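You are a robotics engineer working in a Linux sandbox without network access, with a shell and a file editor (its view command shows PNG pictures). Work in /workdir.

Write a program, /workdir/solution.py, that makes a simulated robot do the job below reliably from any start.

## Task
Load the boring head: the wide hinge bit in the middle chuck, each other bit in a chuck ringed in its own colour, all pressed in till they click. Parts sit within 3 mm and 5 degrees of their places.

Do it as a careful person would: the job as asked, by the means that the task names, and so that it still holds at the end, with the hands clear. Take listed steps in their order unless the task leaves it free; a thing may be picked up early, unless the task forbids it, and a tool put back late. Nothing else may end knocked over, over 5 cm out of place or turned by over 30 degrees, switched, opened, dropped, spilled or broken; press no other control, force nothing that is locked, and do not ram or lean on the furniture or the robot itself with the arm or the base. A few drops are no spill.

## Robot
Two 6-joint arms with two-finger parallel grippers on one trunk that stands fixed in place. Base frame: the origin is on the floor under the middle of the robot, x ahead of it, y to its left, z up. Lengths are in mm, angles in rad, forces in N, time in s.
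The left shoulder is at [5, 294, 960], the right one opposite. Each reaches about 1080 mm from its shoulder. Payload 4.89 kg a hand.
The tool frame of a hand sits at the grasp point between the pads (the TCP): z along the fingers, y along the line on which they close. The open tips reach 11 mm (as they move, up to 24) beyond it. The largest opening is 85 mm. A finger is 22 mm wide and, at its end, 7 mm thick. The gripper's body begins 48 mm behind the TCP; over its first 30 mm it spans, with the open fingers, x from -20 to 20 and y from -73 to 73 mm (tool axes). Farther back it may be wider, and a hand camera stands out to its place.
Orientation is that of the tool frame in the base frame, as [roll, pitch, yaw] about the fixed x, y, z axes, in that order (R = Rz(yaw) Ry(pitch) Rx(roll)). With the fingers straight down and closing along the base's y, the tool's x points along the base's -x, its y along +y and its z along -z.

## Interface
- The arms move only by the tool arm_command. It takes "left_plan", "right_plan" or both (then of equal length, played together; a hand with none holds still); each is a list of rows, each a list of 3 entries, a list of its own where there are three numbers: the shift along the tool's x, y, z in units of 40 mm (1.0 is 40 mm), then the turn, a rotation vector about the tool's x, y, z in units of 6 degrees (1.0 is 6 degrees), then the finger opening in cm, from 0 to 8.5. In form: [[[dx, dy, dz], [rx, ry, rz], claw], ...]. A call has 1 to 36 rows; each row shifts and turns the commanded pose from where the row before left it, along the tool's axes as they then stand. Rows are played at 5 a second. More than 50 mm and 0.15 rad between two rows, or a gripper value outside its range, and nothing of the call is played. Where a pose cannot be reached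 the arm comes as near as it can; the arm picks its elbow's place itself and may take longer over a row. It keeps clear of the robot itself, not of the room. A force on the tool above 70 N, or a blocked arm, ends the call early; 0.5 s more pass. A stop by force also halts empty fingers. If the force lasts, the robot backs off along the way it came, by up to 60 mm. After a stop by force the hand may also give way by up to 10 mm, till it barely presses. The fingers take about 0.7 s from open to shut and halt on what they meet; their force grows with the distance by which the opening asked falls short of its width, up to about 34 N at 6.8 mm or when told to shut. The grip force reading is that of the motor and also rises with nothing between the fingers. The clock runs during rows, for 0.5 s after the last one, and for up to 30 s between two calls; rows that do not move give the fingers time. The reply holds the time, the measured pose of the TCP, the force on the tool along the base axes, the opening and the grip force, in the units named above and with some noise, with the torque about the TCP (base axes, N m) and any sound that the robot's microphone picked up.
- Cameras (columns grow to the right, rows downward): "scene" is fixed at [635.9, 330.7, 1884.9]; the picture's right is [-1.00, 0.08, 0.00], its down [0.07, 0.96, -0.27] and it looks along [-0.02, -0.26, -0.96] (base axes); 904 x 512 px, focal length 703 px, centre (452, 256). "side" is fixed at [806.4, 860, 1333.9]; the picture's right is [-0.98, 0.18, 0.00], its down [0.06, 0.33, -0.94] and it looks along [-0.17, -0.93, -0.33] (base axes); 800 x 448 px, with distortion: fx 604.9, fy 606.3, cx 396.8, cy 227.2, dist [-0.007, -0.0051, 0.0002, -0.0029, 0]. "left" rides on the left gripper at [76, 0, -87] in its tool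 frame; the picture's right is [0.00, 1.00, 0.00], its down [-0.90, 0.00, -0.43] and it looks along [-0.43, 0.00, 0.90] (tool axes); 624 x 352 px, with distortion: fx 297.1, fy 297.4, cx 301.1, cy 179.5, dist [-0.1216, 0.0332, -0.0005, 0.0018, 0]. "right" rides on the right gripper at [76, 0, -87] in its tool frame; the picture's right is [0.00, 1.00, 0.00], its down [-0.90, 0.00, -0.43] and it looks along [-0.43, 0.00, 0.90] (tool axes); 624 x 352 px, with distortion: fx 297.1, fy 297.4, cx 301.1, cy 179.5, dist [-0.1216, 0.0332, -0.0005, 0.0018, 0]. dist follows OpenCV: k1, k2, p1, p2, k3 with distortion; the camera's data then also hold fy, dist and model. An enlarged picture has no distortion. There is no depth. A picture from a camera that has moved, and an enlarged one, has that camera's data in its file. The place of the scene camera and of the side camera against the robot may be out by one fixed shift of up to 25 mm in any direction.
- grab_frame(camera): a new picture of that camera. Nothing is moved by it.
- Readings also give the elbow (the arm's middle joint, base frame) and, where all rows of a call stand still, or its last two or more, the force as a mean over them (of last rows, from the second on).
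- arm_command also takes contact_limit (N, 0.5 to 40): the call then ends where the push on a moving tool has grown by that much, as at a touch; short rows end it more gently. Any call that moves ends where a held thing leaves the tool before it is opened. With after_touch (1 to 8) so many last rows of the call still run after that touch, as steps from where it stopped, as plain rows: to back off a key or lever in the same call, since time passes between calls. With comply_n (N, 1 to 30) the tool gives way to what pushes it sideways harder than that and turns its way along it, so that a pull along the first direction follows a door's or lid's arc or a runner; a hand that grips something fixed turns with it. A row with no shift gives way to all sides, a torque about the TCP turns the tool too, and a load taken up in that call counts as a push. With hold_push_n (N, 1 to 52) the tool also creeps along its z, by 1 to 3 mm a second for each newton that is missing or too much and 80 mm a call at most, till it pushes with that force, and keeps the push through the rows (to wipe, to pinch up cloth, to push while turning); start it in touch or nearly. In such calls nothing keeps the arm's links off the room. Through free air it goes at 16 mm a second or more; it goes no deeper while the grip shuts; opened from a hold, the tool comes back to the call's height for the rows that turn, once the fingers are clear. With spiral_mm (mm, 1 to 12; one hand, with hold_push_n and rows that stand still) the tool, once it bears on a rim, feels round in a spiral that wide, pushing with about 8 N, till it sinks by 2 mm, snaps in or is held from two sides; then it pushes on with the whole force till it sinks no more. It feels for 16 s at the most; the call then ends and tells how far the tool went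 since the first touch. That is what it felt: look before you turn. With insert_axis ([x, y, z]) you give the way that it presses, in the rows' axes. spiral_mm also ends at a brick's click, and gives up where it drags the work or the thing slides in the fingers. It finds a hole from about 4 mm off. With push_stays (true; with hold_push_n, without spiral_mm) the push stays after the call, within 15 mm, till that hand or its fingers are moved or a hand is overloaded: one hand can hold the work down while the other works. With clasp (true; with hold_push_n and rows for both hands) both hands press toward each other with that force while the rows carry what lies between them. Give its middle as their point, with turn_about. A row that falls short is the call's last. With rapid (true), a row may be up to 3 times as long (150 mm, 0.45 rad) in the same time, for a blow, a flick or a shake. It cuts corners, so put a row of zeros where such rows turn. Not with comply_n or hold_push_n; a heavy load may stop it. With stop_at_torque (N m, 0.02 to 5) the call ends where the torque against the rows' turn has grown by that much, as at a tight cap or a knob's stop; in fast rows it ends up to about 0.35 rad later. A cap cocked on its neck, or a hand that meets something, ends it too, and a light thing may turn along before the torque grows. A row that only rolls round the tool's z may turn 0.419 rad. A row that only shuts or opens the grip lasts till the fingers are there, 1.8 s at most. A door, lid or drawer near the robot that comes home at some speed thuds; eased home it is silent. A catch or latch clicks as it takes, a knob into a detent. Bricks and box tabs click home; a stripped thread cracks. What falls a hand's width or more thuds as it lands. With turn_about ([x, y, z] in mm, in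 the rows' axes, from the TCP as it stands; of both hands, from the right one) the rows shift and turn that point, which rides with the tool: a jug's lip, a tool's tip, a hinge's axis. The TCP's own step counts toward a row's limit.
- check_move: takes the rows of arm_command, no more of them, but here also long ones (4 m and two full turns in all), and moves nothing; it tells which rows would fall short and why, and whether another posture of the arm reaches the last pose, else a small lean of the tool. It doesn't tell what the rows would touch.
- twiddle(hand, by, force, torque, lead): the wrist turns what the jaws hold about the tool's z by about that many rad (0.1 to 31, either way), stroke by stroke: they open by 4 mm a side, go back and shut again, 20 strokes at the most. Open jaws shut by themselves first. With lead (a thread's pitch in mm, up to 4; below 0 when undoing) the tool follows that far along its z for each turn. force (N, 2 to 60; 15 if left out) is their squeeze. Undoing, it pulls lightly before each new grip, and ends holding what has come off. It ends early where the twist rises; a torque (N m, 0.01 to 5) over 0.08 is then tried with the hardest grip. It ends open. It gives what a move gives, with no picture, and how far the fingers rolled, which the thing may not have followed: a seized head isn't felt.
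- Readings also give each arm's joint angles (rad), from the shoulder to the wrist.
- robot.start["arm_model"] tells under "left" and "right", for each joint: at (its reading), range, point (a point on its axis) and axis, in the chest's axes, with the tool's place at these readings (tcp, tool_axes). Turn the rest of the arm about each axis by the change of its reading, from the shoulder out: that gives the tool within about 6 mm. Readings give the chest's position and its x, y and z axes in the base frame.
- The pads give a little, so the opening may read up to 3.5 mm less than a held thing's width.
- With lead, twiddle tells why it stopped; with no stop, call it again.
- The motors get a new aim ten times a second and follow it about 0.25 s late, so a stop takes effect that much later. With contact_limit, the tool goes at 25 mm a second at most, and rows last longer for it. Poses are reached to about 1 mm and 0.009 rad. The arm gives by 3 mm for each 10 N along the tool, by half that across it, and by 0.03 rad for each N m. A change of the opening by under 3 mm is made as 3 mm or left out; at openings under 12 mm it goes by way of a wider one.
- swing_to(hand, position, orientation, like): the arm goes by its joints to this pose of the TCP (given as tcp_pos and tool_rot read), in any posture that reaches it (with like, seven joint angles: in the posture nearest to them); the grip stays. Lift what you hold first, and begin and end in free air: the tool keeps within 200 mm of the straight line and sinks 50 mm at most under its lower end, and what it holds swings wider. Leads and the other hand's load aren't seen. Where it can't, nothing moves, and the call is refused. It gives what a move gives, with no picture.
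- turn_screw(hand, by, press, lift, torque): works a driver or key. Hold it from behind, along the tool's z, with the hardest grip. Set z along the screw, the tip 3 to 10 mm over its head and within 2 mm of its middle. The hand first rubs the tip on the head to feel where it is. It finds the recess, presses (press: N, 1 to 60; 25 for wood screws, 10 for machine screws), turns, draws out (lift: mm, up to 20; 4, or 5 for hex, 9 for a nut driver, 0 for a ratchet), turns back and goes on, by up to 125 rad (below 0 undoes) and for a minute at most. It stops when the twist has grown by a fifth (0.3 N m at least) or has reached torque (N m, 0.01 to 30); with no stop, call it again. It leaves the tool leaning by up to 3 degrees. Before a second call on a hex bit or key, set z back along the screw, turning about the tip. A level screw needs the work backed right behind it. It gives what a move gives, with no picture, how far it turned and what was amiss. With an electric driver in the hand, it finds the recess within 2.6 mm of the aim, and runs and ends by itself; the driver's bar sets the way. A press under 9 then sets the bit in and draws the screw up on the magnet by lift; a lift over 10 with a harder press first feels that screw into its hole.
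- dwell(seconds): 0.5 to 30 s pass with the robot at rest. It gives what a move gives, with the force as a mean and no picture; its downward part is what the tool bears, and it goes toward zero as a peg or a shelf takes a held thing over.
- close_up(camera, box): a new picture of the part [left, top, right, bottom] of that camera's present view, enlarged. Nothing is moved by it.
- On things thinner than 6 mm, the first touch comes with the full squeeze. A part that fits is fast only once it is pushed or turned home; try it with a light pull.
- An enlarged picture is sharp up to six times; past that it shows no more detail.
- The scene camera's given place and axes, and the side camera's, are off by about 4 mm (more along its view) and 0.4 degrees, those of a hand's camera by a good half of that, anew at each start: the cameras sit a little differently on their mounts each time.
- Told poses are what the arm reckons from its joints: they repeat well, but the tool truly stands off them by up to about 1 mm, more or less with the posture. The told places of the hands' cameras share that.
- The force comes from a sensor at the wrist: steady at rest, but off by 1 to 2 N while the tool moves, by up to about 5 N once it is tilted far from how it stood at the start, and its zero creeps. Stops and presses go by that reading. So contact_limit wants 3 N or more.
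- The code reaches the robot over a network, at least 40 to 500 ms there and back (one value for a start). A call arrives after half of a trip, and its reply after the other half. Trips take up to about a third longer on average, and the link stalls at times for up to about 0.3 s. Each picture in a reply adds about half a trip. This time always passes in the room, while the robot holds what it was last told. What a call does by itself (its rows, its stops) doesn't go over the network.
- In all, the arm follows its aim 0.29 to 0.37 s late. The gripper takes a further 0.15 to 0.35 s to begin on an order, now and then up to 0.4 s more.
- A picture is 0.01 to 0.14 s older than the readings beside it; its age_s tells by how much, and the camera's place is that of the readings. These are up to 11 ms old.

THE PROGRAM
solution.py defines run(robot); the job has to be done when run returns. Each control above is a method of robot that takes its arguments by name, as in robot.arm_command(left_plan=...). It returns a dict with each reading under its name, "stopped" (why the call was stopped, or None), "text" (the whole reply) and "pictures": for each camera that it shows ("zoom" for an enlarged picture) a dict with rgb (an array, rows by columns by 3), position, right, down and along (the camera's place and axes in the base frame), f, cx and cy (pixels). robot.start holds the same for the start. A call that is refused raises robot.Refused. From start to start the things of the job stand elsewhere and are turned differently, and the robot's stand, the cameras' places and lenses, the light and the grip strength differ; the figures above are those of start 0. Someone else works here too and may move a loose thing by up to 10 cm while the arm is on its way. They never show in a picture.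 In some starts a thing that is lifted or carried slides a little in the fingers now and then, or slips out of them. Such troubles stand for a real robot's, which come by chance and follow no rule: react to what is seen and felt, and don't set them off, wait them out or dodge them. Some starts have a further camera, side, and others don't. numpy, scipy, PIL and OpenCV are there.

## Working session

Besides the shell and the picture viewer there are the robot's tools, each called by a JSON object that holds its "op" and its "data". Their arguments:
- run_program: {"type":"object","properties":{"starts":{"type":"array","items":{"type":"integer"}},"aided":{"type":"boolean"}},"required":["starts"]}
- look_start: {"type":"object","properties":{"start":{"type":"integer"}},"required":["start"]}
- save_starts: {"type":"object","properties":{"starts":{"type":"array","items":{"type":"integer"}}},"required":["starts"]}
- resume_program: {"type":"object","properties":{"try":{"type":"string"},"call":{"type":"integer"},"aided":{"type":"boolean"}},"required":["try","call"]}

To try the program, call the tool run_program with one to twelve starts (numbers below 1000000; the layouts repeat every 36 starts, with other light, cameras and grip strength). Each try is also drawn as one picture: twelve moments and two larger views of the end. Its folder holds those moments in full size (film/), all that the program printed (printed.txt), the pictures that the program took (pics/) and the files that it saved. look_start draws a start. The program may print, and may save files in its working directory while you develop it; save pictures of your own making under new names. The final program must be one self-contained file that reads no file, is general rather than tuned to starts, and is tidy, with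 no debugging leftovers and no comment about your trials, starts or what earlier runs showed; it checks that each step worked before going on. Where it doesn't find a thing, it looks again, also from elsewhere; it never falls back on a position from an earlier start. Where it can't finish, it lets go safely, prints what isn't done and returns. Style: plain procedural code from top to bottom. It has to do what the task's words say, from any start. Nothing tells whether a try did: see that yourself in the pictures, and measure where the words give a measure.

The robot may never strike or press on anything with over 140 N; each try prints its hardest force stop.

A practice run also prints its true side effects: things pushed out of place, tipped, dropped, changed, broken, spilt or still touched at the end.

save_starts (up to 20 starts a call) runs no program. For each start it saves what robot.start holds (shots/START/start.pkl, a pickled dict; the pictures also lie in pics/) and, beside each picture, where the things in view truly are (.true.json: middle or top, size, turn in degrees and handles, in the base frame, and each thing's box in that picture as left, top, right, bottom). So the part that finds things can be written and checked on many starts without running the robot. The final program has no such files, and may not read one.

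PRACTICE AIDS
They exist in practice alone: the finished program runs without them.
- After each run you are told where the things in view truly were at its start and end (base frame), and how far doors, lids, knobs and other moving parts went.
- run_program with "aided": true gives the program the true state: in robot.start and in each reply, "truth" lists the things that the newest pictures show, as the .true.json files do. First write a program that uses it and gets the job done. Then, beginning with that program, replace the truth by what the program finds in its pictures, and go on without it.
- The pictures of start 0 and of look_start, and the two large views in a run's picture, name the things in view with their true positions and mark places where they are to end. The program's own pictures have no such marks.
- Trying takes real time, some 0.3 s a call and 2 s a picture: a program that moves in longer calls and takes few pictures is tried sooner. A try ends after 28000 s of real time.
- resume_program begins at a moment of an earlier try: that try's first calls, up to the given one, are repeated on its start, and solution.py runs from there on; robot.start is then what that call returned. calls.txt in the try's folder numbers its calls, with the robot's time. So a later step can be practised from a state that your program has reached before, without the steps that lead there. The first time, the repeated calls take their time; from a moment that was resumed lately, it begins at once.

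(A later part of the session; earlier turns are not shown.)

```bash
cd /workdir; cat dev/build.sh; wc -l src/*.py dev/*.py; cat src/10_head.py src/20_plan.py
```

```text
#!/bin/bash
cd /workdir; cat src/*.py > solution.py; [ "$1" = final ] || cat dev/log.py >> solution.py; python3 -m py_compile solution.py && wc -l solution.py
   180 src/10_head.py
   161 src/20_plan.py
   126 src/30_vision.py
   211 src/35_fit.py
   122 src/50_move.py
   225 src/60_job.py
  1025 dev/_all.py
    54 dev/base.py
    29 dev/e1.py
    44 dev/e2.py
    13 dev/e3.py
    31 dev/e4.py
    26 dev/lib.py
    18 dev/list.py
    69 dev/log.py
     9 dev/mont.py
    16 dev/sheet2.py
    23 dev/t1.py
    11 dev/t10.py
    19 dev/t2.py
    26 dev/t3.py
    10 dev/t4.py
    17 dev/t5.py
    21 dev/t6.py
    11 dev/t7.py
    21 dev/t8.py
    20 dev/t9.py
  2538 total
"""Load the boring head: the hinge bit in the middle chuck, each dowel bit in a chuck of its colour.

Lengths are in mm, angles in rad unless they pass through np.radians. A pose is (position, rotation
matrix). A bit has a kind, a foot (the end of its shank) and an axis (the way from there to its tip).
The head and the rack are each (middle of the top, heading of the row).
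"""
from types import SimpleNamespace

import cv2
import numpy as np
from scipy import ndimage
from scipy.spatial.transform import Rotation

UP = np.array([0.0, 0.0, 1.0])
HANDS = ("left", "right")

# The parts. A bit is a stack of rods (from, to, radius); its profile is (distance from the foot, radius).
BENCH_GUESS = 900.0
CHUCKS, CHUCK_PITCH, CHUCK_HEIGHT = 7, 32.0, 87.0
SLOTS, SLOT_PITCH, RACK_HEIGHT = 7, 46.0, 30.0
SHANK, BORE = 20.0, 5.0
DOWEL_RODS = [(0, 20, 5), (20, 40, 9), (40, 79, 4)]
HINGE_RODS = [(0, 20, 5), (20, 40, 9), (40, 66, 5), (66, 78, 17.5)]
RODS = {"red": DOWEL_RODS, "black": DOWEL_RODS, "hinge": HINGE_RODS}
STEM = [(0, 0), (0, 4), (1, 5), (20, 5), (20, 8), (21, 9), (38.5, 9), (40, 7.5)]
DOWEL = np.array(STEM + [(40, 3.5), (75, 3.5), (76, 4.2), (78, 4.2), (79, 3), (79, 0)])
HINGE = np.array(STEM + [(40, 5), (66, 5), (66, 16.5), (67, 17.5), (77, 17.5), (78, 16.5), (78, 0)])
SHAPE = {"red": DOWEL, "black": DOWEL, "hinge": HINGE}

# The arms: TCP to wrist centre, the wrist's link, its sideways offset, the stretched arm, the last joint.
WRIST, WRIST_LINK, WRIST_OFFSET, STRETCH, ROLL_LIMIT = 241.9, 100.0, 134.0, 813.0, 3.0

# Edges are sought at these distances across an expected outline.
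EDGE_STEP = 0.125
EDGE_OFFSETS = np.arange(-112, 113) * EDGE_STEP


# ---------------------------------------------------------------- geometry

def length(v):
    return np.linalg.norm(v, axis=-1)


def unit(v):
    return v / np.maximum(length(v), 1e-9)[..., None]


def level(angle):
    """The level unit vector with this heading."""
    return np.stack([np.cos(angle), np.sin(angle), np.zeros_like(angle, float)], -1)


def heading_of(v):
    return np.arctan2(v[..., 1], v[..., 0])


def turn(vector):
    return Rotation.from_rotvec(vector).as_matrix()


def turn_onto(start, end):
    """The least turn that takes one unit vector onto another."""
    normal = np.cross(start, end)
    return turn(unit(normal) * np.arctan2(length(normal), start @ end))


def row_of(middle, heading, count, pitch):
    return middle + np.outer((np.arange(count) - (count - 1) / 2) * pitch, level(heading))


def tip_reach(opening):
    """How far the finger tips stand beyond the TCP at this opening."""
    return np.sqrt(57.15 ** 2 - (opening / 2 - 5.5) ** 2) - 32.75


def radius_at(kind, along):
    return np.interp(along, *SHAPE[kind].T, left=0, right=0)


def make_bit(kind, foot, axis):
    return SimpleNamespace(name=object(), kind=kind, foot=foot, axis=axis)


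def ends_of(bit):
    return bit.foot + np.outer((0, 78), bit.axis)


def lying_bit(kind, middle, heading, bench):
    """A bit at rest on the bench, its collar's shoulder over this middle."""
    slope, rise = (np.radians(10.7), 4.7) if kind == "hinge" else (0.0, 9.0)
    axis = level(heading) * np.cos(slope) + UP * np.sin(slope)
    return make_bit(kind, np.r_[(middle - 40 * axis)[:2], bench + rise], axis)


# ---------------------------------------------------------------- solids: (middle, axes, half size, round)

def block(top, heading, *size):
    return top - size[2] / 2 * UP, turn(heading * UP), np.array(size) / 2, False


def rod(foot, axis, start, end, radius):
    return foot + (start + end) / 2 * axis, turn_onto(UP, axis), np.array([radius, radius, (end - start) / 2]), True


def bit_solids(bits):
    return [rod(bit.foot, bit.axis, *part) for bit in bits for part in RODS[bit.kind]]


def fixture_solids(head, rack):
    middle, heading = head
    solids = [block(middle - (CHUCK_HEIGHT + 1) * UP, heading, 3000, 3000, 300),
              block(middle - 79 * UP, heading, 320, 48, 50), block(middle - 32 * UP, heading, 240, 52, 90)]
    solids += [block(end - 29 * UP, heading, 16, 60, 90) for end in row_of(middle, heading, 2, 250)]
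    solids += [rod(chuck, UP, -60, 0, 11.5) for chuck in row_of(*head, CHUCKS, CHUCK_PITCH)]
    return solids + ([block(*rack, 330, 50, 60)] if rack else [])


def clearance(balls, radii, solids, cap=15.0):
    """For each set of balls: the least gap to the solids, up to the cap."""
    middles, radii = balls.reshape(-1, 3), np.broadcast_to(radii, balls.shape[:-1]).ravel()
    gaps, bottoms = np.full(len(middles), cap), middles[:, 2] - radii - cap
    for middle, axes, half, is_round in solids:
        extent = np.abs(axes) @ half
        near = np.flatnonzero(bottoms < middle[2] + extent[2])
        near = near[np.abs(middles[near, 0] - middle[0]) < extent[0] + radii[near] + cap]
        out = np.abs((middles[near] - middle) @ axes)
        if is_round:
            out[:, 0], out[:, 1] = length(out[:, :2]), -1e3
        out -= half
        gaps[near] = np.minimum(gaps[near], length(np.maximum(out, 0)) + np.minimum(out.max(1), 0) - radii[near])
    return gaps.reshape(balls.shape[:-1]).min(-1)


# ---------------------------------------------------------------- the arms

def posture(job, hand, positions, ways):
    """For a tool that points these ways: its x at zero roll, the wrist's joints, and the reach to spare."""
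    side = 1 if hand == "right" else -1
    centres = positions - WRIST * ways
    spans = centres - job.bases[hand]
    normals = level(heading_of(spans) + np.pi / 2 - side * np.arcsin(np.minimum(WRIST_OFFSET / length(spans[:, :2]), 1)))
    backs = unit(np.cross(normals, ways))
    second = centres + WRIST_LINK * backs
    first = second - side * WRIST_OFFSET * normals
    spare = np.minimum(STRETCH - length(first - job.bases[hand]), 400 * (0.93 - np.abs((ways * normals).sum(-1))))
    return backs, np.stack([first, second], 1), spare


def roll_of(backs, axes):
    return np.arctan2((np.cross(backs, axes[..., 0]) * axes[..., 2]).sum(-1), (backs * axes[..., 0]).sum(-1))


def reach_to_spare(job, hand, positions, axes):
    """Roughly how many mm each pose is short of the limits of the arm."""
    backs, _, spare = posture(job, hand, positions, axes[..., 2])
    return np.minimum(spare, 150 * (ROLL_LIMIT - np.abs(roll_of(backs, axes))))


def hand_balls(opening):
    """Balls (x, y, z, radius) in the tool frame that outline the fingers, body, camera and wrist."""
    tip, face = tip_reach(opening), opening / 2
    half = [(x, face + out, tip - back, 0) for back in (0, 3, 7, 13, 19, 25, 31, 37)
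            for x in np.linspace(-1, 1, 5) * (11 if back else 8.5) for out in (0, 13 if back > 6 else 7.5)]
    half += [(x, face + out, tip - back, 0) for x in (-15, -5, 5, 15) for out, back in ((20, 38), (34, 42), (34, 55))]
    half += [(x, 12 + part * (face - 2), part * (tip + 12) - 52, 2) for x in (-18, 0, 18) for part in (0, 0.5, 1)]
    half += [(0, 18, -68, 22), (0, 38, -68, 22), (0, min(face + 24, 56), -62, 20)]
    body = [(0, 0, z, 48) for z in range(-115, -300, -35)] + [(-42, 0, -103, 27), (79, 0, -100, 30), (55, 0, -118, 20)]
    return np.vstack([half, np.array(half) * (1, -1, 1, 1), body])


def held_balls(held):
    """Balls that enclose a bit given in the tool frame."""
    return np.array([np.r_[held.foot + along * held.axis, radius] for start, end, radius in RODS[held.kind]
                     for along in np.linspace(start + 4, end - 4, 4)])


def hand_clearance(job, hand, positions, axes, balls, solids):
    joints = posture(job, hand, positions, axes[..., 2])[1]
    placed = positions[:, None] + balls[:, :3] @ axes.transpose(0, 2, 1)
    return clearance(np.concatenate([placed, joints], 1), np.r_[balls[:, 3], 65, 65], solids)


# ---------------------------------------------------------------- planning

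def make_grip(kind, station, slant, depth, flipped=False):
    """The bit in the tool frame, with the point at this station that deep between the pads.

    The slant is the angle between the fingers and the way to the foot. Unless the grip is flipped,
    the hand's camera is on the side of the foot.
    """
    width = 2 * next(radius for _, end, radius in RODS[kind] if station < end)
    axis = np.array([np.sin(np.radians(slant)) * (1 if flipped else -1), 0, -np.cos(np.radians(slant))])
    held = make_bit(kind, (tip_reach(width) - depth) * UP - station * axis, axis)
    return SimpleNamespace(held=held, width=width, slant=slant)


def loading_grips(bit):
    """Grips to load a bit by: the hinge bit's disc, or a flute with the pads just over the collar."""
    if bit.kind == "hinge":
        return [make_grip("hinge", 72, slant, 10) for slant in range(20, 80, 10)]
    depth, slants = (10, range(30, 70, 10)) if bit.axis[2] > 0.7 else (5, (55, 65, 75))
    return [make_grip(bit.kind, 42 + (depth, 10) @ level(np.radians(slant))[:2], slant, depth) for slant in slants]


def shifting_grips(bit):
    """Grips to move a lying bit by: the collar, and for the hinge bit the disc's rim or its two faces."""
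    stations = ((72, 10), (36, 6)) if bit.kind == "hinge" else ((30, 5),)
    grips = [make_grip(bit.kind, station, slant, depth, flipped) for station, depth in stations
             for slant in (55, 70, 85, 100, 115) for flipped in (False, True)]
    if bit.kind == "hinge":
        grips += [SimpleNamespace(held=make_bit("hinge", (aside, 0, tip_reach(12) + 7.5) - 72 * axis, axis), width=12, slant=90)
                  for axis in (level(np.pi / 2), level(-np.pi / 2)) for aside in (0, -5, 5)]
    return grips


def poses_holding(held, bit):
    """The poses of the tool, all round the bit's axis, in which the held bit is at this bit's place."""
    axes = turn(np.radians(np.arange(0, 360, 5.0))[:, None] * bit.axis) @ turn_onto(held.axis, bit.axis)
    return bit.foot - axes @ held.foot, axes


def merit(job, hand, positions, axes, opening, solids, rise):
    """How good each pose is to come to, to open the fingers in and to rise from; -inf where it will not do."""
    spare = np.minimum(*(reach_to_spare(job, hand, positions + up * UP, axes) for up in (0, rise)))
    tilts = np.arccos(np.clip(-axes[:, 2, 2], -1, 1))
    rolls = roll_of(posture(job, hand, positions, axes[..., 2])[0], axes)
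    merits = -30 / (np.maximum(spare, 0) + 8) - 0.3 * np.abs(rolls) - 2 * np.abs(axes[:, 2, 1]) - 2.5 * tilts ** 2
    merits[(spare < 0) | (tilts > np.radians(78))] = -np.inf
    gaps, balls = np.full(len(merits), np.inf), hand_balls(opening)
    for back in (0, 12, 30, 60, 95):
        fit = np.flatnonzero((merits > -np.inf) & (gaps > 1.5))
        backed = positions[fit] - back * axes[fit, :, 2]
        gaps[fit] = np.minimum(gaps[fit], hand_clearance(job, hand, backed, axes[fit], balls, solids))
    return np.where(gaps > 1.5, merits - 14 / np.maximum(gaps, 1), -np.inf)


def best_hold(job, hand, grip, bit, solids, rise):
    """The best way to have the fingers in this grip round a bit at this place."""
    positions, axes = poses_holding(grip.held, bit)
    options = []
    for play in (14, 8):
        merits = merit(job, hand, positions, axes, grip.width + play, solids, rise) - 14 / play
        best = merits.argmax()
        options.append(SimpleNamespace(merit=merits[best], pose=(positions[best], axes[best]), opening=grip.width + play))
    return max(options, key=lambda option: option.merit)


def solids_without(job, bit):
    return fixture_solids(job.head, job.rack) + bit_solids(other for other in job.bits if other is not bit)


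def seat_of(job, kind, chuck):
    return make_bit(kind, row_of(*job.head, CHUCKS, CHUCK_PITCH)[chuck] - SHANK * UP, UP)


def loading_options(job, bit, chuck):
    """The hands and grips that can seat this bit, each with its merit."""
    seat = seat_of(job, bit.kind, chuck)
    solids = solids_without(job, bit)
    options = [(hand, grip, best_hold(job, hand, grip, seat, solids, 45).merit - 0.7 * (hand != job.hand))
               for hand in HANDS for grip in loading_grips(bit)]
    return [option for option in options if option[2] > -np.inf]


def plan_loading(job, bit, options, solids):
    """The best of these hands and grips to take the bit with, or None."""
    plans = []
    for hand, grip, seating in options:
        pick = best_hold(job, hand, grip, bit, solids, 35)
        plans.append(SimpleNamespace(merit=pick.merit + seating, hand=hand, grip=grip, pick=pick))
    return max((plan for plan in plans if plan.merit > -np.inf), key=lambda plan: plan.merit, default=None)


def plan_shifting(job, bit, options, targets):
    """How to lay a bit down at one of the targets, at best one that it can be loaded from; or None."""
    solids = solids_without(job, bit)
    picks = [(hand, grip, best_hold(job, hand, grip, bit, solids, 25)) for hand in HANDS for grip in shifting_grips(bit)]
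    picks = sorted((pick for pick in picks if pick[2].merit > -np.inf), key=lambda pick: -pick[2].merit)[:12]
    plans = []
    for target in targets:
        loading = plan_loading(job, target, options, solids)
        # Where no target allows loading, one with the disc turned toward the robot is a step on the way.
        worth = loading.merit if loading else -50 - 10 * target.axis @ unit(target.foot * (1, 1, 0))
        plans.append(SimpleNamespace(merit=worth - length(target.foot - bit.foot) / 150, target=target))
    best = None
    for plan in sorted(plans, key=lambda plan: -plan.merit):
        for hand, grip, pick in picks:
            if best is None or plan.merit + pick.merit - 1.5 > best.merit:
                place = best_hold(job, hand, grip, plan.target, solids, 25)
                total = plan.merit + pick.merit + place.merit
                if total > (best.merit if best else -np.inf):
                    best = SimpleNamespace(merit=total, hand=hand, grip=grip, pick=pick, place=place, target=plan.target)
    return best


def line(start, goal, step):
    """Poses from one to another, at most a row apart."""
    twist = Rotation.from_matrix(goal[1] @ start[1].T).as_rotvec()
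    count = int(max(length(goal[0] - start[0]) / step, length(twist) / 0.1)) + 1
    return [(start[0] + part * (goal[0] - start[0]), turn(part * twist) @ start[1])
            for part in np.arange(1, count + 1) / count]


def sweep(job, hand, start, goal):
    """Poses from one to another that lead the wrist straight and keep its last joint within its range."""
    positions, axes = np.array([start[0], goal[0]]), np.array([start[1], goal[1]])
    rolls = roll_of(posture(job, hand, positions, axes[..., 2])[0], axes)
    part = np.linspace(0, 1, 400)[:, None]
    ways = (1 - part) * axes[0, :, 2] + part * axes[1, :, 2]
    places = (1 - part) * positions[0] + part * positions[1] + WRIST * (unit(ways) - ways) * (1, 1, 0)
    ways, roll = unit(ways), (1 - part) * rolls[0] + part * rolls[1]
    backs = posture(job, hand, places, ways)[0]
    sides = np.cos(roll) * backs + np.sin(roll) * np.cross(ways, backs)
    frames = np.stack([sides, np.cross(ways, sides), ways], -1)
    turns = Rotation.from_matrix(frames[1:] @ frames[:-1].transpose(0, 2, 1)).magnitude()
    rows = np.r_[0, np.cumsum(np.maximum(length(np.diff(places, axis=0)) / 30, turns / 0.11))]
    marks = np.searchsorted(rows, np.linspace(0, rows[-1], int(rows[-1]) + 2)[1:]).clip(0, len(rows) - 1)
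    return list(zip(places[marks], frames[marks]))


def route(job, hand, start, goal, balls, solids):
    """The lowest way between two poses that keeps well clear of the solids, or None."""
    best, best_gap = None, -np.inf
    low, high = sorted((start[0][2], goal[0][2]))
    ends = hand_clearance(job, hand, *map(np.array, zip(start, goal)), balls, solids).min()
    for height in np.arange(low, high + 150, 15.0):
        for backing in (0.0, 0.5, 1.0):
            first, last = ((p + max(height - p[2], 0) * (UP - backing * axes[:, 2] * (1, 1, 0)), axes)
                           for p, axes in (start, goal))
            legs = [line(start, first, 25), sweep(job, hand, first, last), line(last, goal, 20)]
            path = [pose for leg in legs for pose in leg + leg[-1:]]
            fine = [pose for pair in zip([start] + path, path) for pose in line(*pair, 7)]
            positions, axes = map(np.array, zip(*fine))
            gaps = hand_clearance(job, hand, positions, axes, balls, solids)
            room = np.minimum(length(positions - start[0]), length(positions - goal[0]))
            gap = np.min(gaps - np.minimum(10, min(ends, 6) - 1 + room / 6))
            if reach_to_spare(job, hand, positions, axes).min() > -4 and gap > best_gap:
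                best, best_gap = path, gap
            if best_gap > 0:
                return best
    return best if best_gap > -5 else None
```

```bash
cd /workdir; cat src/30_vision.py src/35_fit.py
```

```text
# ---------------------------------------------------------------- pictures

def project(pic, points):
    """Pixel places of points; those behind the camera land far outside the picture."""
    d = np.asarray(points, float) - pic["position"]
    depth = np.maximum(d @ pic["along"], 1e-3)
    x, y = np.clip(d @ pic["right"] / depth, -1.6, 1.6), np.clip(d @ pic["down"] / depth, -1.6, 1.6)
    if "dist" in pic:
        k1, k2, p1, p2, k3 = pic["dist"]
        r2 = x * x + y * y
        k = 1 + r2 * (k1 + r2 * (k2 + r2 * k3))
        x, y = (x * k + 2 * p1 * x * y + p2 * (r2 + 2 * x * x),
                y * k + 2 * p2 * x * y + p1 * (r2 + 2 * y * y))
    return np.stack([x * pic["f"] + pic["cx"] - 0.5, y * pic.get("fy", pic["f"]) + pic["cy"] - 0.5], -1)


def in_picture(pic, pixels, border=1):
    return ((pixels >= border) & (pixels < np.array(pic["rgb"].shape[1::-1]) - 1 - border)).all(-1)


def sample(image, pixels):
    pixels = np.asarray(pixels, np.float32)
    return cv2.remap(image, pixels[..., 0], pixels[..., 1], cv2.INTER_LINEAR, borderMode=cv2.BORDER_REPLICATE)


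def pixels_per_mm(pic, point):
    return pic["f"] / np.linalg.norm(point - pic["position"])


def grid(middle, half, z):
    """The points of a level square at 1 mm steps; the first index runs along x."""
    steps = np.arange(-half, half + 1.0)
    return np.stack(np.broadcast_arrays(middle[0] + steps[:, None], middle[1] + steps[None, :], z), -1)


def top_view(pic, points):
    """The picture's colours at the points of a grid, and which of these it shows."""
    middle = points[len(points) // 2, len(points) // 2]
    image = cv2.GaussianBlur(pic["rgb"].astype(np.float32), (0, 0), max(0.3, 0.4 * pixels_per_mm(pic, middle)))
    pixels = project(pic, points)
    return sample(image, pixels), in_picture(pic, pixels)


def disc(radius):
    steps = np.arange(-int(radius), int(radius) + 1)
    return (np.hypot(steps[:, None], steps[None, :]) <= radius).astype(np.uint8)


def disc_mean(image, radius):
    return cv2.filter2D(image.astype(np.float32), -1, disc(radius) / disc(radius).sum())


def shifted(image, offset):
    """The image read at this offset from each of its places."""
    matrix = np.float32([[1, 0, -offset[1]], [0, 1, -offset[0]]])
    return cv2.warpAffine(image, matrix, image.shape[::-1], flags=cv2.INTER_NEAREST)


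def ring_values(image, radius):
    return np.array([shifted(image, radius * level(a)) for a in np.radians(np.arange(0, 360, 30))])


def ramp(values, zero, one):
    return np.clip((values - zero) / (one - zero), 0, 1)


def redness(rgb):
    return (rgb[..., 0] - rgb[..., 1:].max(-1)) / (rgb[..., 0] + 25)


def wood_level(rgb, shown):
    """The brightness of the bench's wood in the green channel."""
    wood = shown & (rgb[..., 0] > 1.12 * rgb[..., 2]) & (redness(rgb) < 0.25)
    return float(np.percentile(rgb[..., 1][wood], 70)) if wood.sum() > 200 else 200.0


def dimness(rgb, wood):
    """1 on red or black paint and in holes, 0 on wood."""
    return ramp(rgb[..., 1] / wood, 0.58, 0.33).astype(np.float32)


def best_row(response, points, count, pitch):
    """Score, middle and heading of the row of evenly spaced peaks in a response over a grid."""
    response = cv2.GaussianBlur(cv2.dilate(response.astype(np.float32), disc(2)), (0, 0), 1.2)
    best = (-np.inf, None, None)
    for heading in np.radians(np.arange(-90, 90, 1.0)):
        total = sum(shifted(response, p) for p in row_of(np.zeros(3), heading, count, pitch)) / count
        place = np.unravel_index(total.argmax(), total.shape)
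        if total[place] > best[0]:
            best = (float(total[place]), points[place], heading)
    return best


def search_head(pic, middle, half, bench):
    """The row of dark bores in their bright chuck faces."""
    points = grid(middle, half, bench + CHUCK_HEIGHT)
    rgb, shown = top_view(pic, points)
    light = np.log(rgb.max(-1) + 12)
    response = np.sort(ring_values(disc_mean(light, 1), 7.5), 0)[1] - disc_mean(light, 3)
    return best_row(np.clip(response, 0, 0.7) / 0.7 * shown, points, CHUCKS, CHUCK_PITCH)


def slot_responses(pic, middle, half, bench):
    """Over a grid on the rack's top: how like a standing bit and how like an empty hole, and how red."""
    top = bench + RACK_HEIGHT
    points = grid(middle, half, top)
    rgb, shown = top_view(pic, points)
    wood = wood_level(rgb, shown)
    dim = dimness(rgb, wood)
    bit, red = 0, 0
    for rise, radius in ((2, 6), (10, 7), (18, 6), (30, 1), (42, 1)):
        layer = top_view(pic, points + rise * UP)[0]
        bit = bit + disc_mean(dimness(layer, wood), radius) * (0.27 if radius > 1 else 0.095)
        red = red + disc_mean(redness(layer), radius) * (radius > 1) / 3
    bit = bit - 1.2 * np.maximum(ring_values(dim, 13).mean(0) - 0.12, 0)
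    light = np.log(rgb[..., 1] + 12)
    hole = (np.sort(ring_values(light, 8.5), 0)[2] - disc_mean(light, 3)) / 0.7
    return points, np.clip(bit, 0, 1) * shown, np.clip(hole, 0, 1) * shown, red


def search_rack(pic, middle, half, bench):
    """The rack's row of slots, each with a standing bit or an empty hole."""
    points, bit, hole, _ = slot_responses(pic, middle, half, bench)
    return best_row(np.maximum(bit, hole), points, SLOTS, SLOT_PITCH)


def hidden_from(eye, points, solids):
    """Which points of a grid these solids hide from this eye."""
    hidden, z = np.zeros(points.shape[:2], np.uint8), points[0, 0, 2]
    for middle, axes, half, is_round in solids:
        rim = level(np.radians(np.arange(0, 360, 45.0))) if is_round else np.sign(level(np.radians([45, 135, 225, 315])))
        corners = middle + (np.vstack([rim + UP, rim - UP]) * half) @ axes.T
        if z < corners[:, 2].max() < eye[2] - 10:
            shadow = eye + (corners - eye) * ((eye[2] - z) / (eye[2] - np.maximum(corners[:, 2:], z)))
            cv2.fillConvexPoly(hidden, cv2.convexHull(np.round(shadow - points[0, 0])[:, 1::-1].astype(np.int32)), 1)
    return hidden > 0


def search_lying(pic, kind, points, solids, count):
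    """The likeliest places of a bit lying on the bench under this grid, as (score, bit)."""
    bench = points[0, 0, 2]
    model = lying_bit(kind, np.zeros(3), 0.0, bench)
    # Each part: stations along the bit, what it is made of, offsets across it, and its weight.
    parts = [((5, 14), "shank", (0,), 0.75), ((25, 30, 35), "paint", (-4, 4), 1.0), ((46, 53, 60), "paint", (0,), 1.5),
             ((72,), "disc", (-12, -6, 0, 6, 12), 1.0) if kind == "hinge" else ((67, 72), "paint", (0,), 1.0)]
    probes = []
    for stations, stuff, offsets, weight in parts:
        layer = points + (model.foot[2] + np.mean(stations) * model.axis[2] - bench) * UP
        rgb, shown = top_view(pic, layer)
        shown &= ~hidden_from(pic["position"], layer, solids)
        wood = wood_level(rgb, shown)
        dim, dark = dimness(rgb, wood), dimness(rgb, 0.7 * wood)
        warmth = (rgb[..., 0] - rgb[..., 2]) / (rgb.max(-1) + 25)
        plain, grey = ramp(warmth, -0.35, -0.2), ramp(warmth, 0.22, 0.1)
        red = ramp(redness(rgb), 0.25, 0.45)
        likeness = {"paint": red if kind == "red" else dark * (1 - red), "shank": grey * (1 - dark),
                    "disc": np.maximum(dim, grey)}[stuff]
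        inside = disc_mean(np.where(shown, likeness * plain, 0.5), 2)
        outside = disc_mean(np.where(shown, plain * (1 - np.maximum(dark, grey * (0.3 + 0.7 * dim))), 0.7), 2)
        for along in stations:
            probes += [(inside, along, across, weight) for across in offsets]
            probes += [(outside, along, side * (radius_at(kind, along) + 5), 0.75) for side in (-1, 1)]
        if stuff != "paint":
            probes.append((outside, -6 if stuff == "shank" else 91, 0, 1.0))
    total = sum(probe[3] for probe in probes)
    found = []
    for heading in np.radians(np.arange(0, 360, 6.0)):
        ahead, left = level(heading), level(heading + np.pi / 2)
        score = sum(weight / total * shifted(image, (along - 40) * ahead + across * left)
                    for image, along, across, weight in probes)
        place = np.unravel_index(score.argmax(), score.shape)
        found.append((float(score[place]), lying_bit(kind, points[place], heading, bench)))
    best = []
    for score, bit in sorted(found, key=lambda entry: -entry[0]):
        if all(length(bit.foot - other.foot) > 25 for _, other in best):
            best.append((score, bit))
    return best[:count]


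def free_places(pic, bit, head, solids):
    """Places for a bit to lie on bare bench, a few for each heading."""
    bench, half = head[0][2] - CHUCK_HEIGHT, 300
    points = grid((head[0] + bit.foot) / 2, half, bench)
    rgb, shown = top_view(pic, points)
    wood, warmth = wood_level(rgb, shown), (rgb[..., 0] - rgb[..., 2]) / (rgb.max(-1) + 25)
    usual = np.median(warmth[shown & (np.abs(rgb[..., 1] / wood - 1) < 0.15)])
    bare = shown & (rgb[..., 1] > 0.55 * wood) & (np.abs(warmth - usual) < 0.04 + 0.45 * usual) & (redness(rgb) < 0.2)
    bare &= ~hidden_from(pic["position"], points, solids)
    patches, _ = ndimage.label(ndimage.binary_opening(bare, disc(5)))
    room = ndimage.distance_transform_edt(patches == np.bincount(patches[patches > 0], minlength=1).argmax())
    room = np.float32(room * (patches > 0))
    far = np.float32(length(points - bit.foot) / 25 + np.maximum(length(points[..., :2]) - 820, 0) / 12)
    places = []
    for heading in np.radians(np.arange(0, 360, 20.0)):
        ahead, left = level(heading), level(heading + np.pi / 2)
        least = np.min([shifted(room, along * ahead + across * left) for along, across in
                        ((-40, 0), (-25, 0), (-10, -10), (-10, 10), (10, 0), (32, 0), (32, -20), (32, 20))], 0)
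        score = np.where(least > 9, np.minimum(least, 20) - far, -np.inf)
        for _ in range(2):
            place = np.unravel_index(score.argmax(), score.shape)
            if score[place] > -np.inf:
                places.append(lying_bit(bit.kind, points[place], heading, bench))
            score[length(points - points[place]) < 60] = -np.inf
    return places


# ---------------------------------------------------------------- fitting outlines to edges

def bit_outline(kind, foot, axis, eye):
    """Points and tangents of the outline that a bit shows to this eye."""
    profile = SHAPE[kind]
    sight = eye - foot
    toward = unit(sight - (sight @ axis) * axis)
    aside = np.cross(axis, toward)
    points, tangents = [], []
    for (start, radius), (end, _) in zip(profile, profile[1:]):
        if end - start > 1.9:
            lean = np.arccos(min(radius / max(sight @ toward, 1e-6), 1.0))
            for side in (-1, 1):
                along = np.arange(start + 1, end - 0.5, 1.0 if radius > 4 else 2.5)[:, None]
                points.append(foot + along * axis + radius * (np.cos(lean) * toward + side * np.sin(lean) * aside))
                tangents.append(np.broadcast_to(axis, points[-1].shape))
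    steps = np.diff(profile, axis=0)
    for (along, radius), before, after in zip(profile[1:], steps, steps[1:]):
        angles = np.linspace(0, 2 * np.pi, int(6 * radius), endpoint=False)[:, None]
        out = np.cos(angles) * toward + np.sin(angles) * aside
        rim = foot + along * axis + radius * out
        faces = [((eye - rim) * (step[0] * out - step[1] * axis)).sum(-1) > 0 for step in (before, after)]
        points.append(rim[faces[0] != faces[1]])
        tangents.append(np.cross(axis, out)[faces[0] != faces[1]])
    points, tangents = np.concatenate(points), np.concatenate(tangents)
    rays = points[:, None] + unit(eye - points)[:, None] * np.arange(1.0, 70.0, 1.5)[:, None] - foot
    along = rays @ axis
    free = (np.linalg.norm(rays - along[..., None] * axis, axis=-1) > radius_at(kind, along) - 0.2).all(1)
    return points[free], tangents[free]


def circles(middles, radius):
    """Points and tangents of level circles."""
    angles = np.radians(np.arange(0, 360, 15.0))
    return ((middles[:, None] + radius * level(angles)).reshape(-1, 3),
            np.tile(level(angles + np.pi / 2), (len(middles), 1)))


def edge_profiles(pic, points, tangents, motions):
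    """For each outline point in view: the edges across it, and how far each motion moves it across."""
    pixels = project(pic, points)
    keep = in_picture(pic, pixels, 3)
    points, tangents, pixels, motions = points[keep], tangents[keep], pixels[keep], motions[:, keep]
    if not keep.any():
        return np.zeros((0, len(EDGE_OFFSETS))), np.zeros((0, len(motions)))
    scale = pixels_per_mm(pic, points.mean(0))
    ahead = unit(project(pic, points + 0.1 * tangents) - pixels)
    across = ahead[:, ::-1] * (1, -1)
    moves = ((project(pic, points + 0.01 * motions) - pixels) * across).sum(-1).T * 100 / scale
    image = cv2.GaussianBlur(pic["rgb"].astype(np.float32), (0, 0), max(0.6, 0.15 * scale))
    line = pixels[:, None] + across[:, None] * (EDGE_OFFSETS * scale)[:, None]
    colours = sum(sample(image, line + ahead[:, None] * step * scale) for step in (-1.0, -0.5, 0.0, 0.5, 1.0)) / 5
    slopes = ndimage.gaussian_filter1d(colours, 0.2 / EDGE_STEP, axis=1, order=1) / EDGE_STEP
    peaks = length(slopes) == ndimage.maximum_filter1d(length(slopes), 5, axis=1)
    slope = length(slopes / np.sqrt(colours + 4)) * max(0.5, 1.75 / scale)
    return peaks * slope ** 2 / (slope ** 2 + 1.5 ** 2), moves


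def fit_outline(pics, outline, origin, axes, twists):
    """Move a pose so that its outline lies on the edges in the pictures.

    outline(origin, axes, eye) gives points and tangents. Each twist (shift, turn about the origin)
    is a way in which the pose may be off, and how far. Returns the pose and the share of the
    outline that found an edge.
    """
    rng = np.random.default_rng(0)
    twists = np.array(twists, float).reshape(-1, 6)
    done, share = np.zeros(len(twists)), 0.0
    for spread, widths in ((0.55, (1.6, 1.2, 0.9, 0.6)), (0.15, (0.7, 0.5, 0.35)), (0.05, (0.35, 0.25, 0.25, 0.25))):
        parts = []
        for pic in pics:
            points, tangents = outline(origin, axes, pic["position"])
            motions = twists[:, None, :3] + np.cross(twists[:, None, 3:], points - origin)
            parts.append(edge_profiles(pic, points, tangents, motions))
        edges, moves = (np.concatenate(part) for part in zip(*parts))
        if len(edges) < 20:
            return origin, axes, 0.0
        best, cover = np.zeros(len(twists)), np.eye(len(twists)) * spread ** 2
        for width in widths:
            taps = np.arange(-int(3 * width / EDGE_STEP), int(3 * width / EDGE_STEP) + 1)
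            near = np.max([np.roll(edges, tap, 1) * np.exp(-0.5 * (tap * EDGE_STEP / width) ** 2) for tap in taps], 0)
            tries = np.vstack([best, rng.multivariate_normal(best, cover, 4000 if spread > 0.5 else 1000)])
            cells = np.clip(np.round(tries @ moves.T / EDGE_STEP).astype(int) + len(EDGE_OFFSETS) // 2,
                            0, len(EDGE_OFFSETS) - 1)
            shares = near[np.arange(len(near)), cells].mean(1)
            order = np.argsort(0.03 * ((tries + done) ** 2).sum(1) - shares)
            best, share = tries[order[0]], shares[order[0]]
            cover = 2 * np.cov(tries[order[:40]].T).reshape(cover.shape) + np.eye(len(twists)) * 1e-5
        done += best
        origin, axes = origin + best @ twists[:, :3], turn(best @ twists[:, 3:]) @ axes
    return origin, axes, float(share)


def shift(vector):
    return np.r_[vector, 0, 0, 0]


def swing(axis, degrees):
    return np.r_[0, 0, 0, np.radians(degrees) * axis]


def fit_bit(pics, bit, twists, pivot=40.0):
    """Fit a bit, turning it about a point this far along it. Returns the bit and the fit's share."""
    def outline(origin, way, eye):
        return bit_outline(bit.kind, origin - pivot * way, way, eye)
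    origin, axis, share = fit_outline(pics, outline, bit.foot + pivot * bit.axis, bit.axis, twists)
    return make_bit(bit.kind, origin - pivot * axis, axis), share


def fit_head(pics, head, reach):
    """Fit the row of bores. Returns the head's middle and heading, and the fit's share."""
    def outline(middle, way, eye):
        return circles(row_of(middle, np.arctan2(way[1], way[0]), CHUCKS, CHUCK_PITCH), BORE)
    twists = [shift(reach * way) for way in np.eye(3)] + [swing(UP, reach / 3)]
    middle, way, share = fit_outline(pics, outline, head[0], level(head[1]), twists)
    return (middle, np.arctan2(way[1], way[0])), share


def fit_fingers(pic, pose, opening):
    """Fit the edges of the two pads. Returns where the picture puts the TCP, and the fit's share."""
    tip, points, tangents = tip_reach(opening), [], []
    for y in (-opening / 2, opening / 2):
        points += [(x, y, tip) for x in np.arange(-7, 7.5)] + [(-11, y, tip - back) for back in np.arange(5, 20)]
        points += [(8.4, y + np.sign(y) * out, tip) for out in np.arange(2, 7, 0.5)]
        tangents += [(1, 0, 0)] * 15 + [(0, 0, 1)] * 15 + [(0, 1, 0)] * 10

    def outline(origin, axes, _):
        return origin + np.array(points) @ axes.T, np.array(tangents) @ axes.T
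    position, _, share = fit_outline([pic], outline, *pose, [shift(5 * way) for way in np.eye(3)])
    return position, share
```

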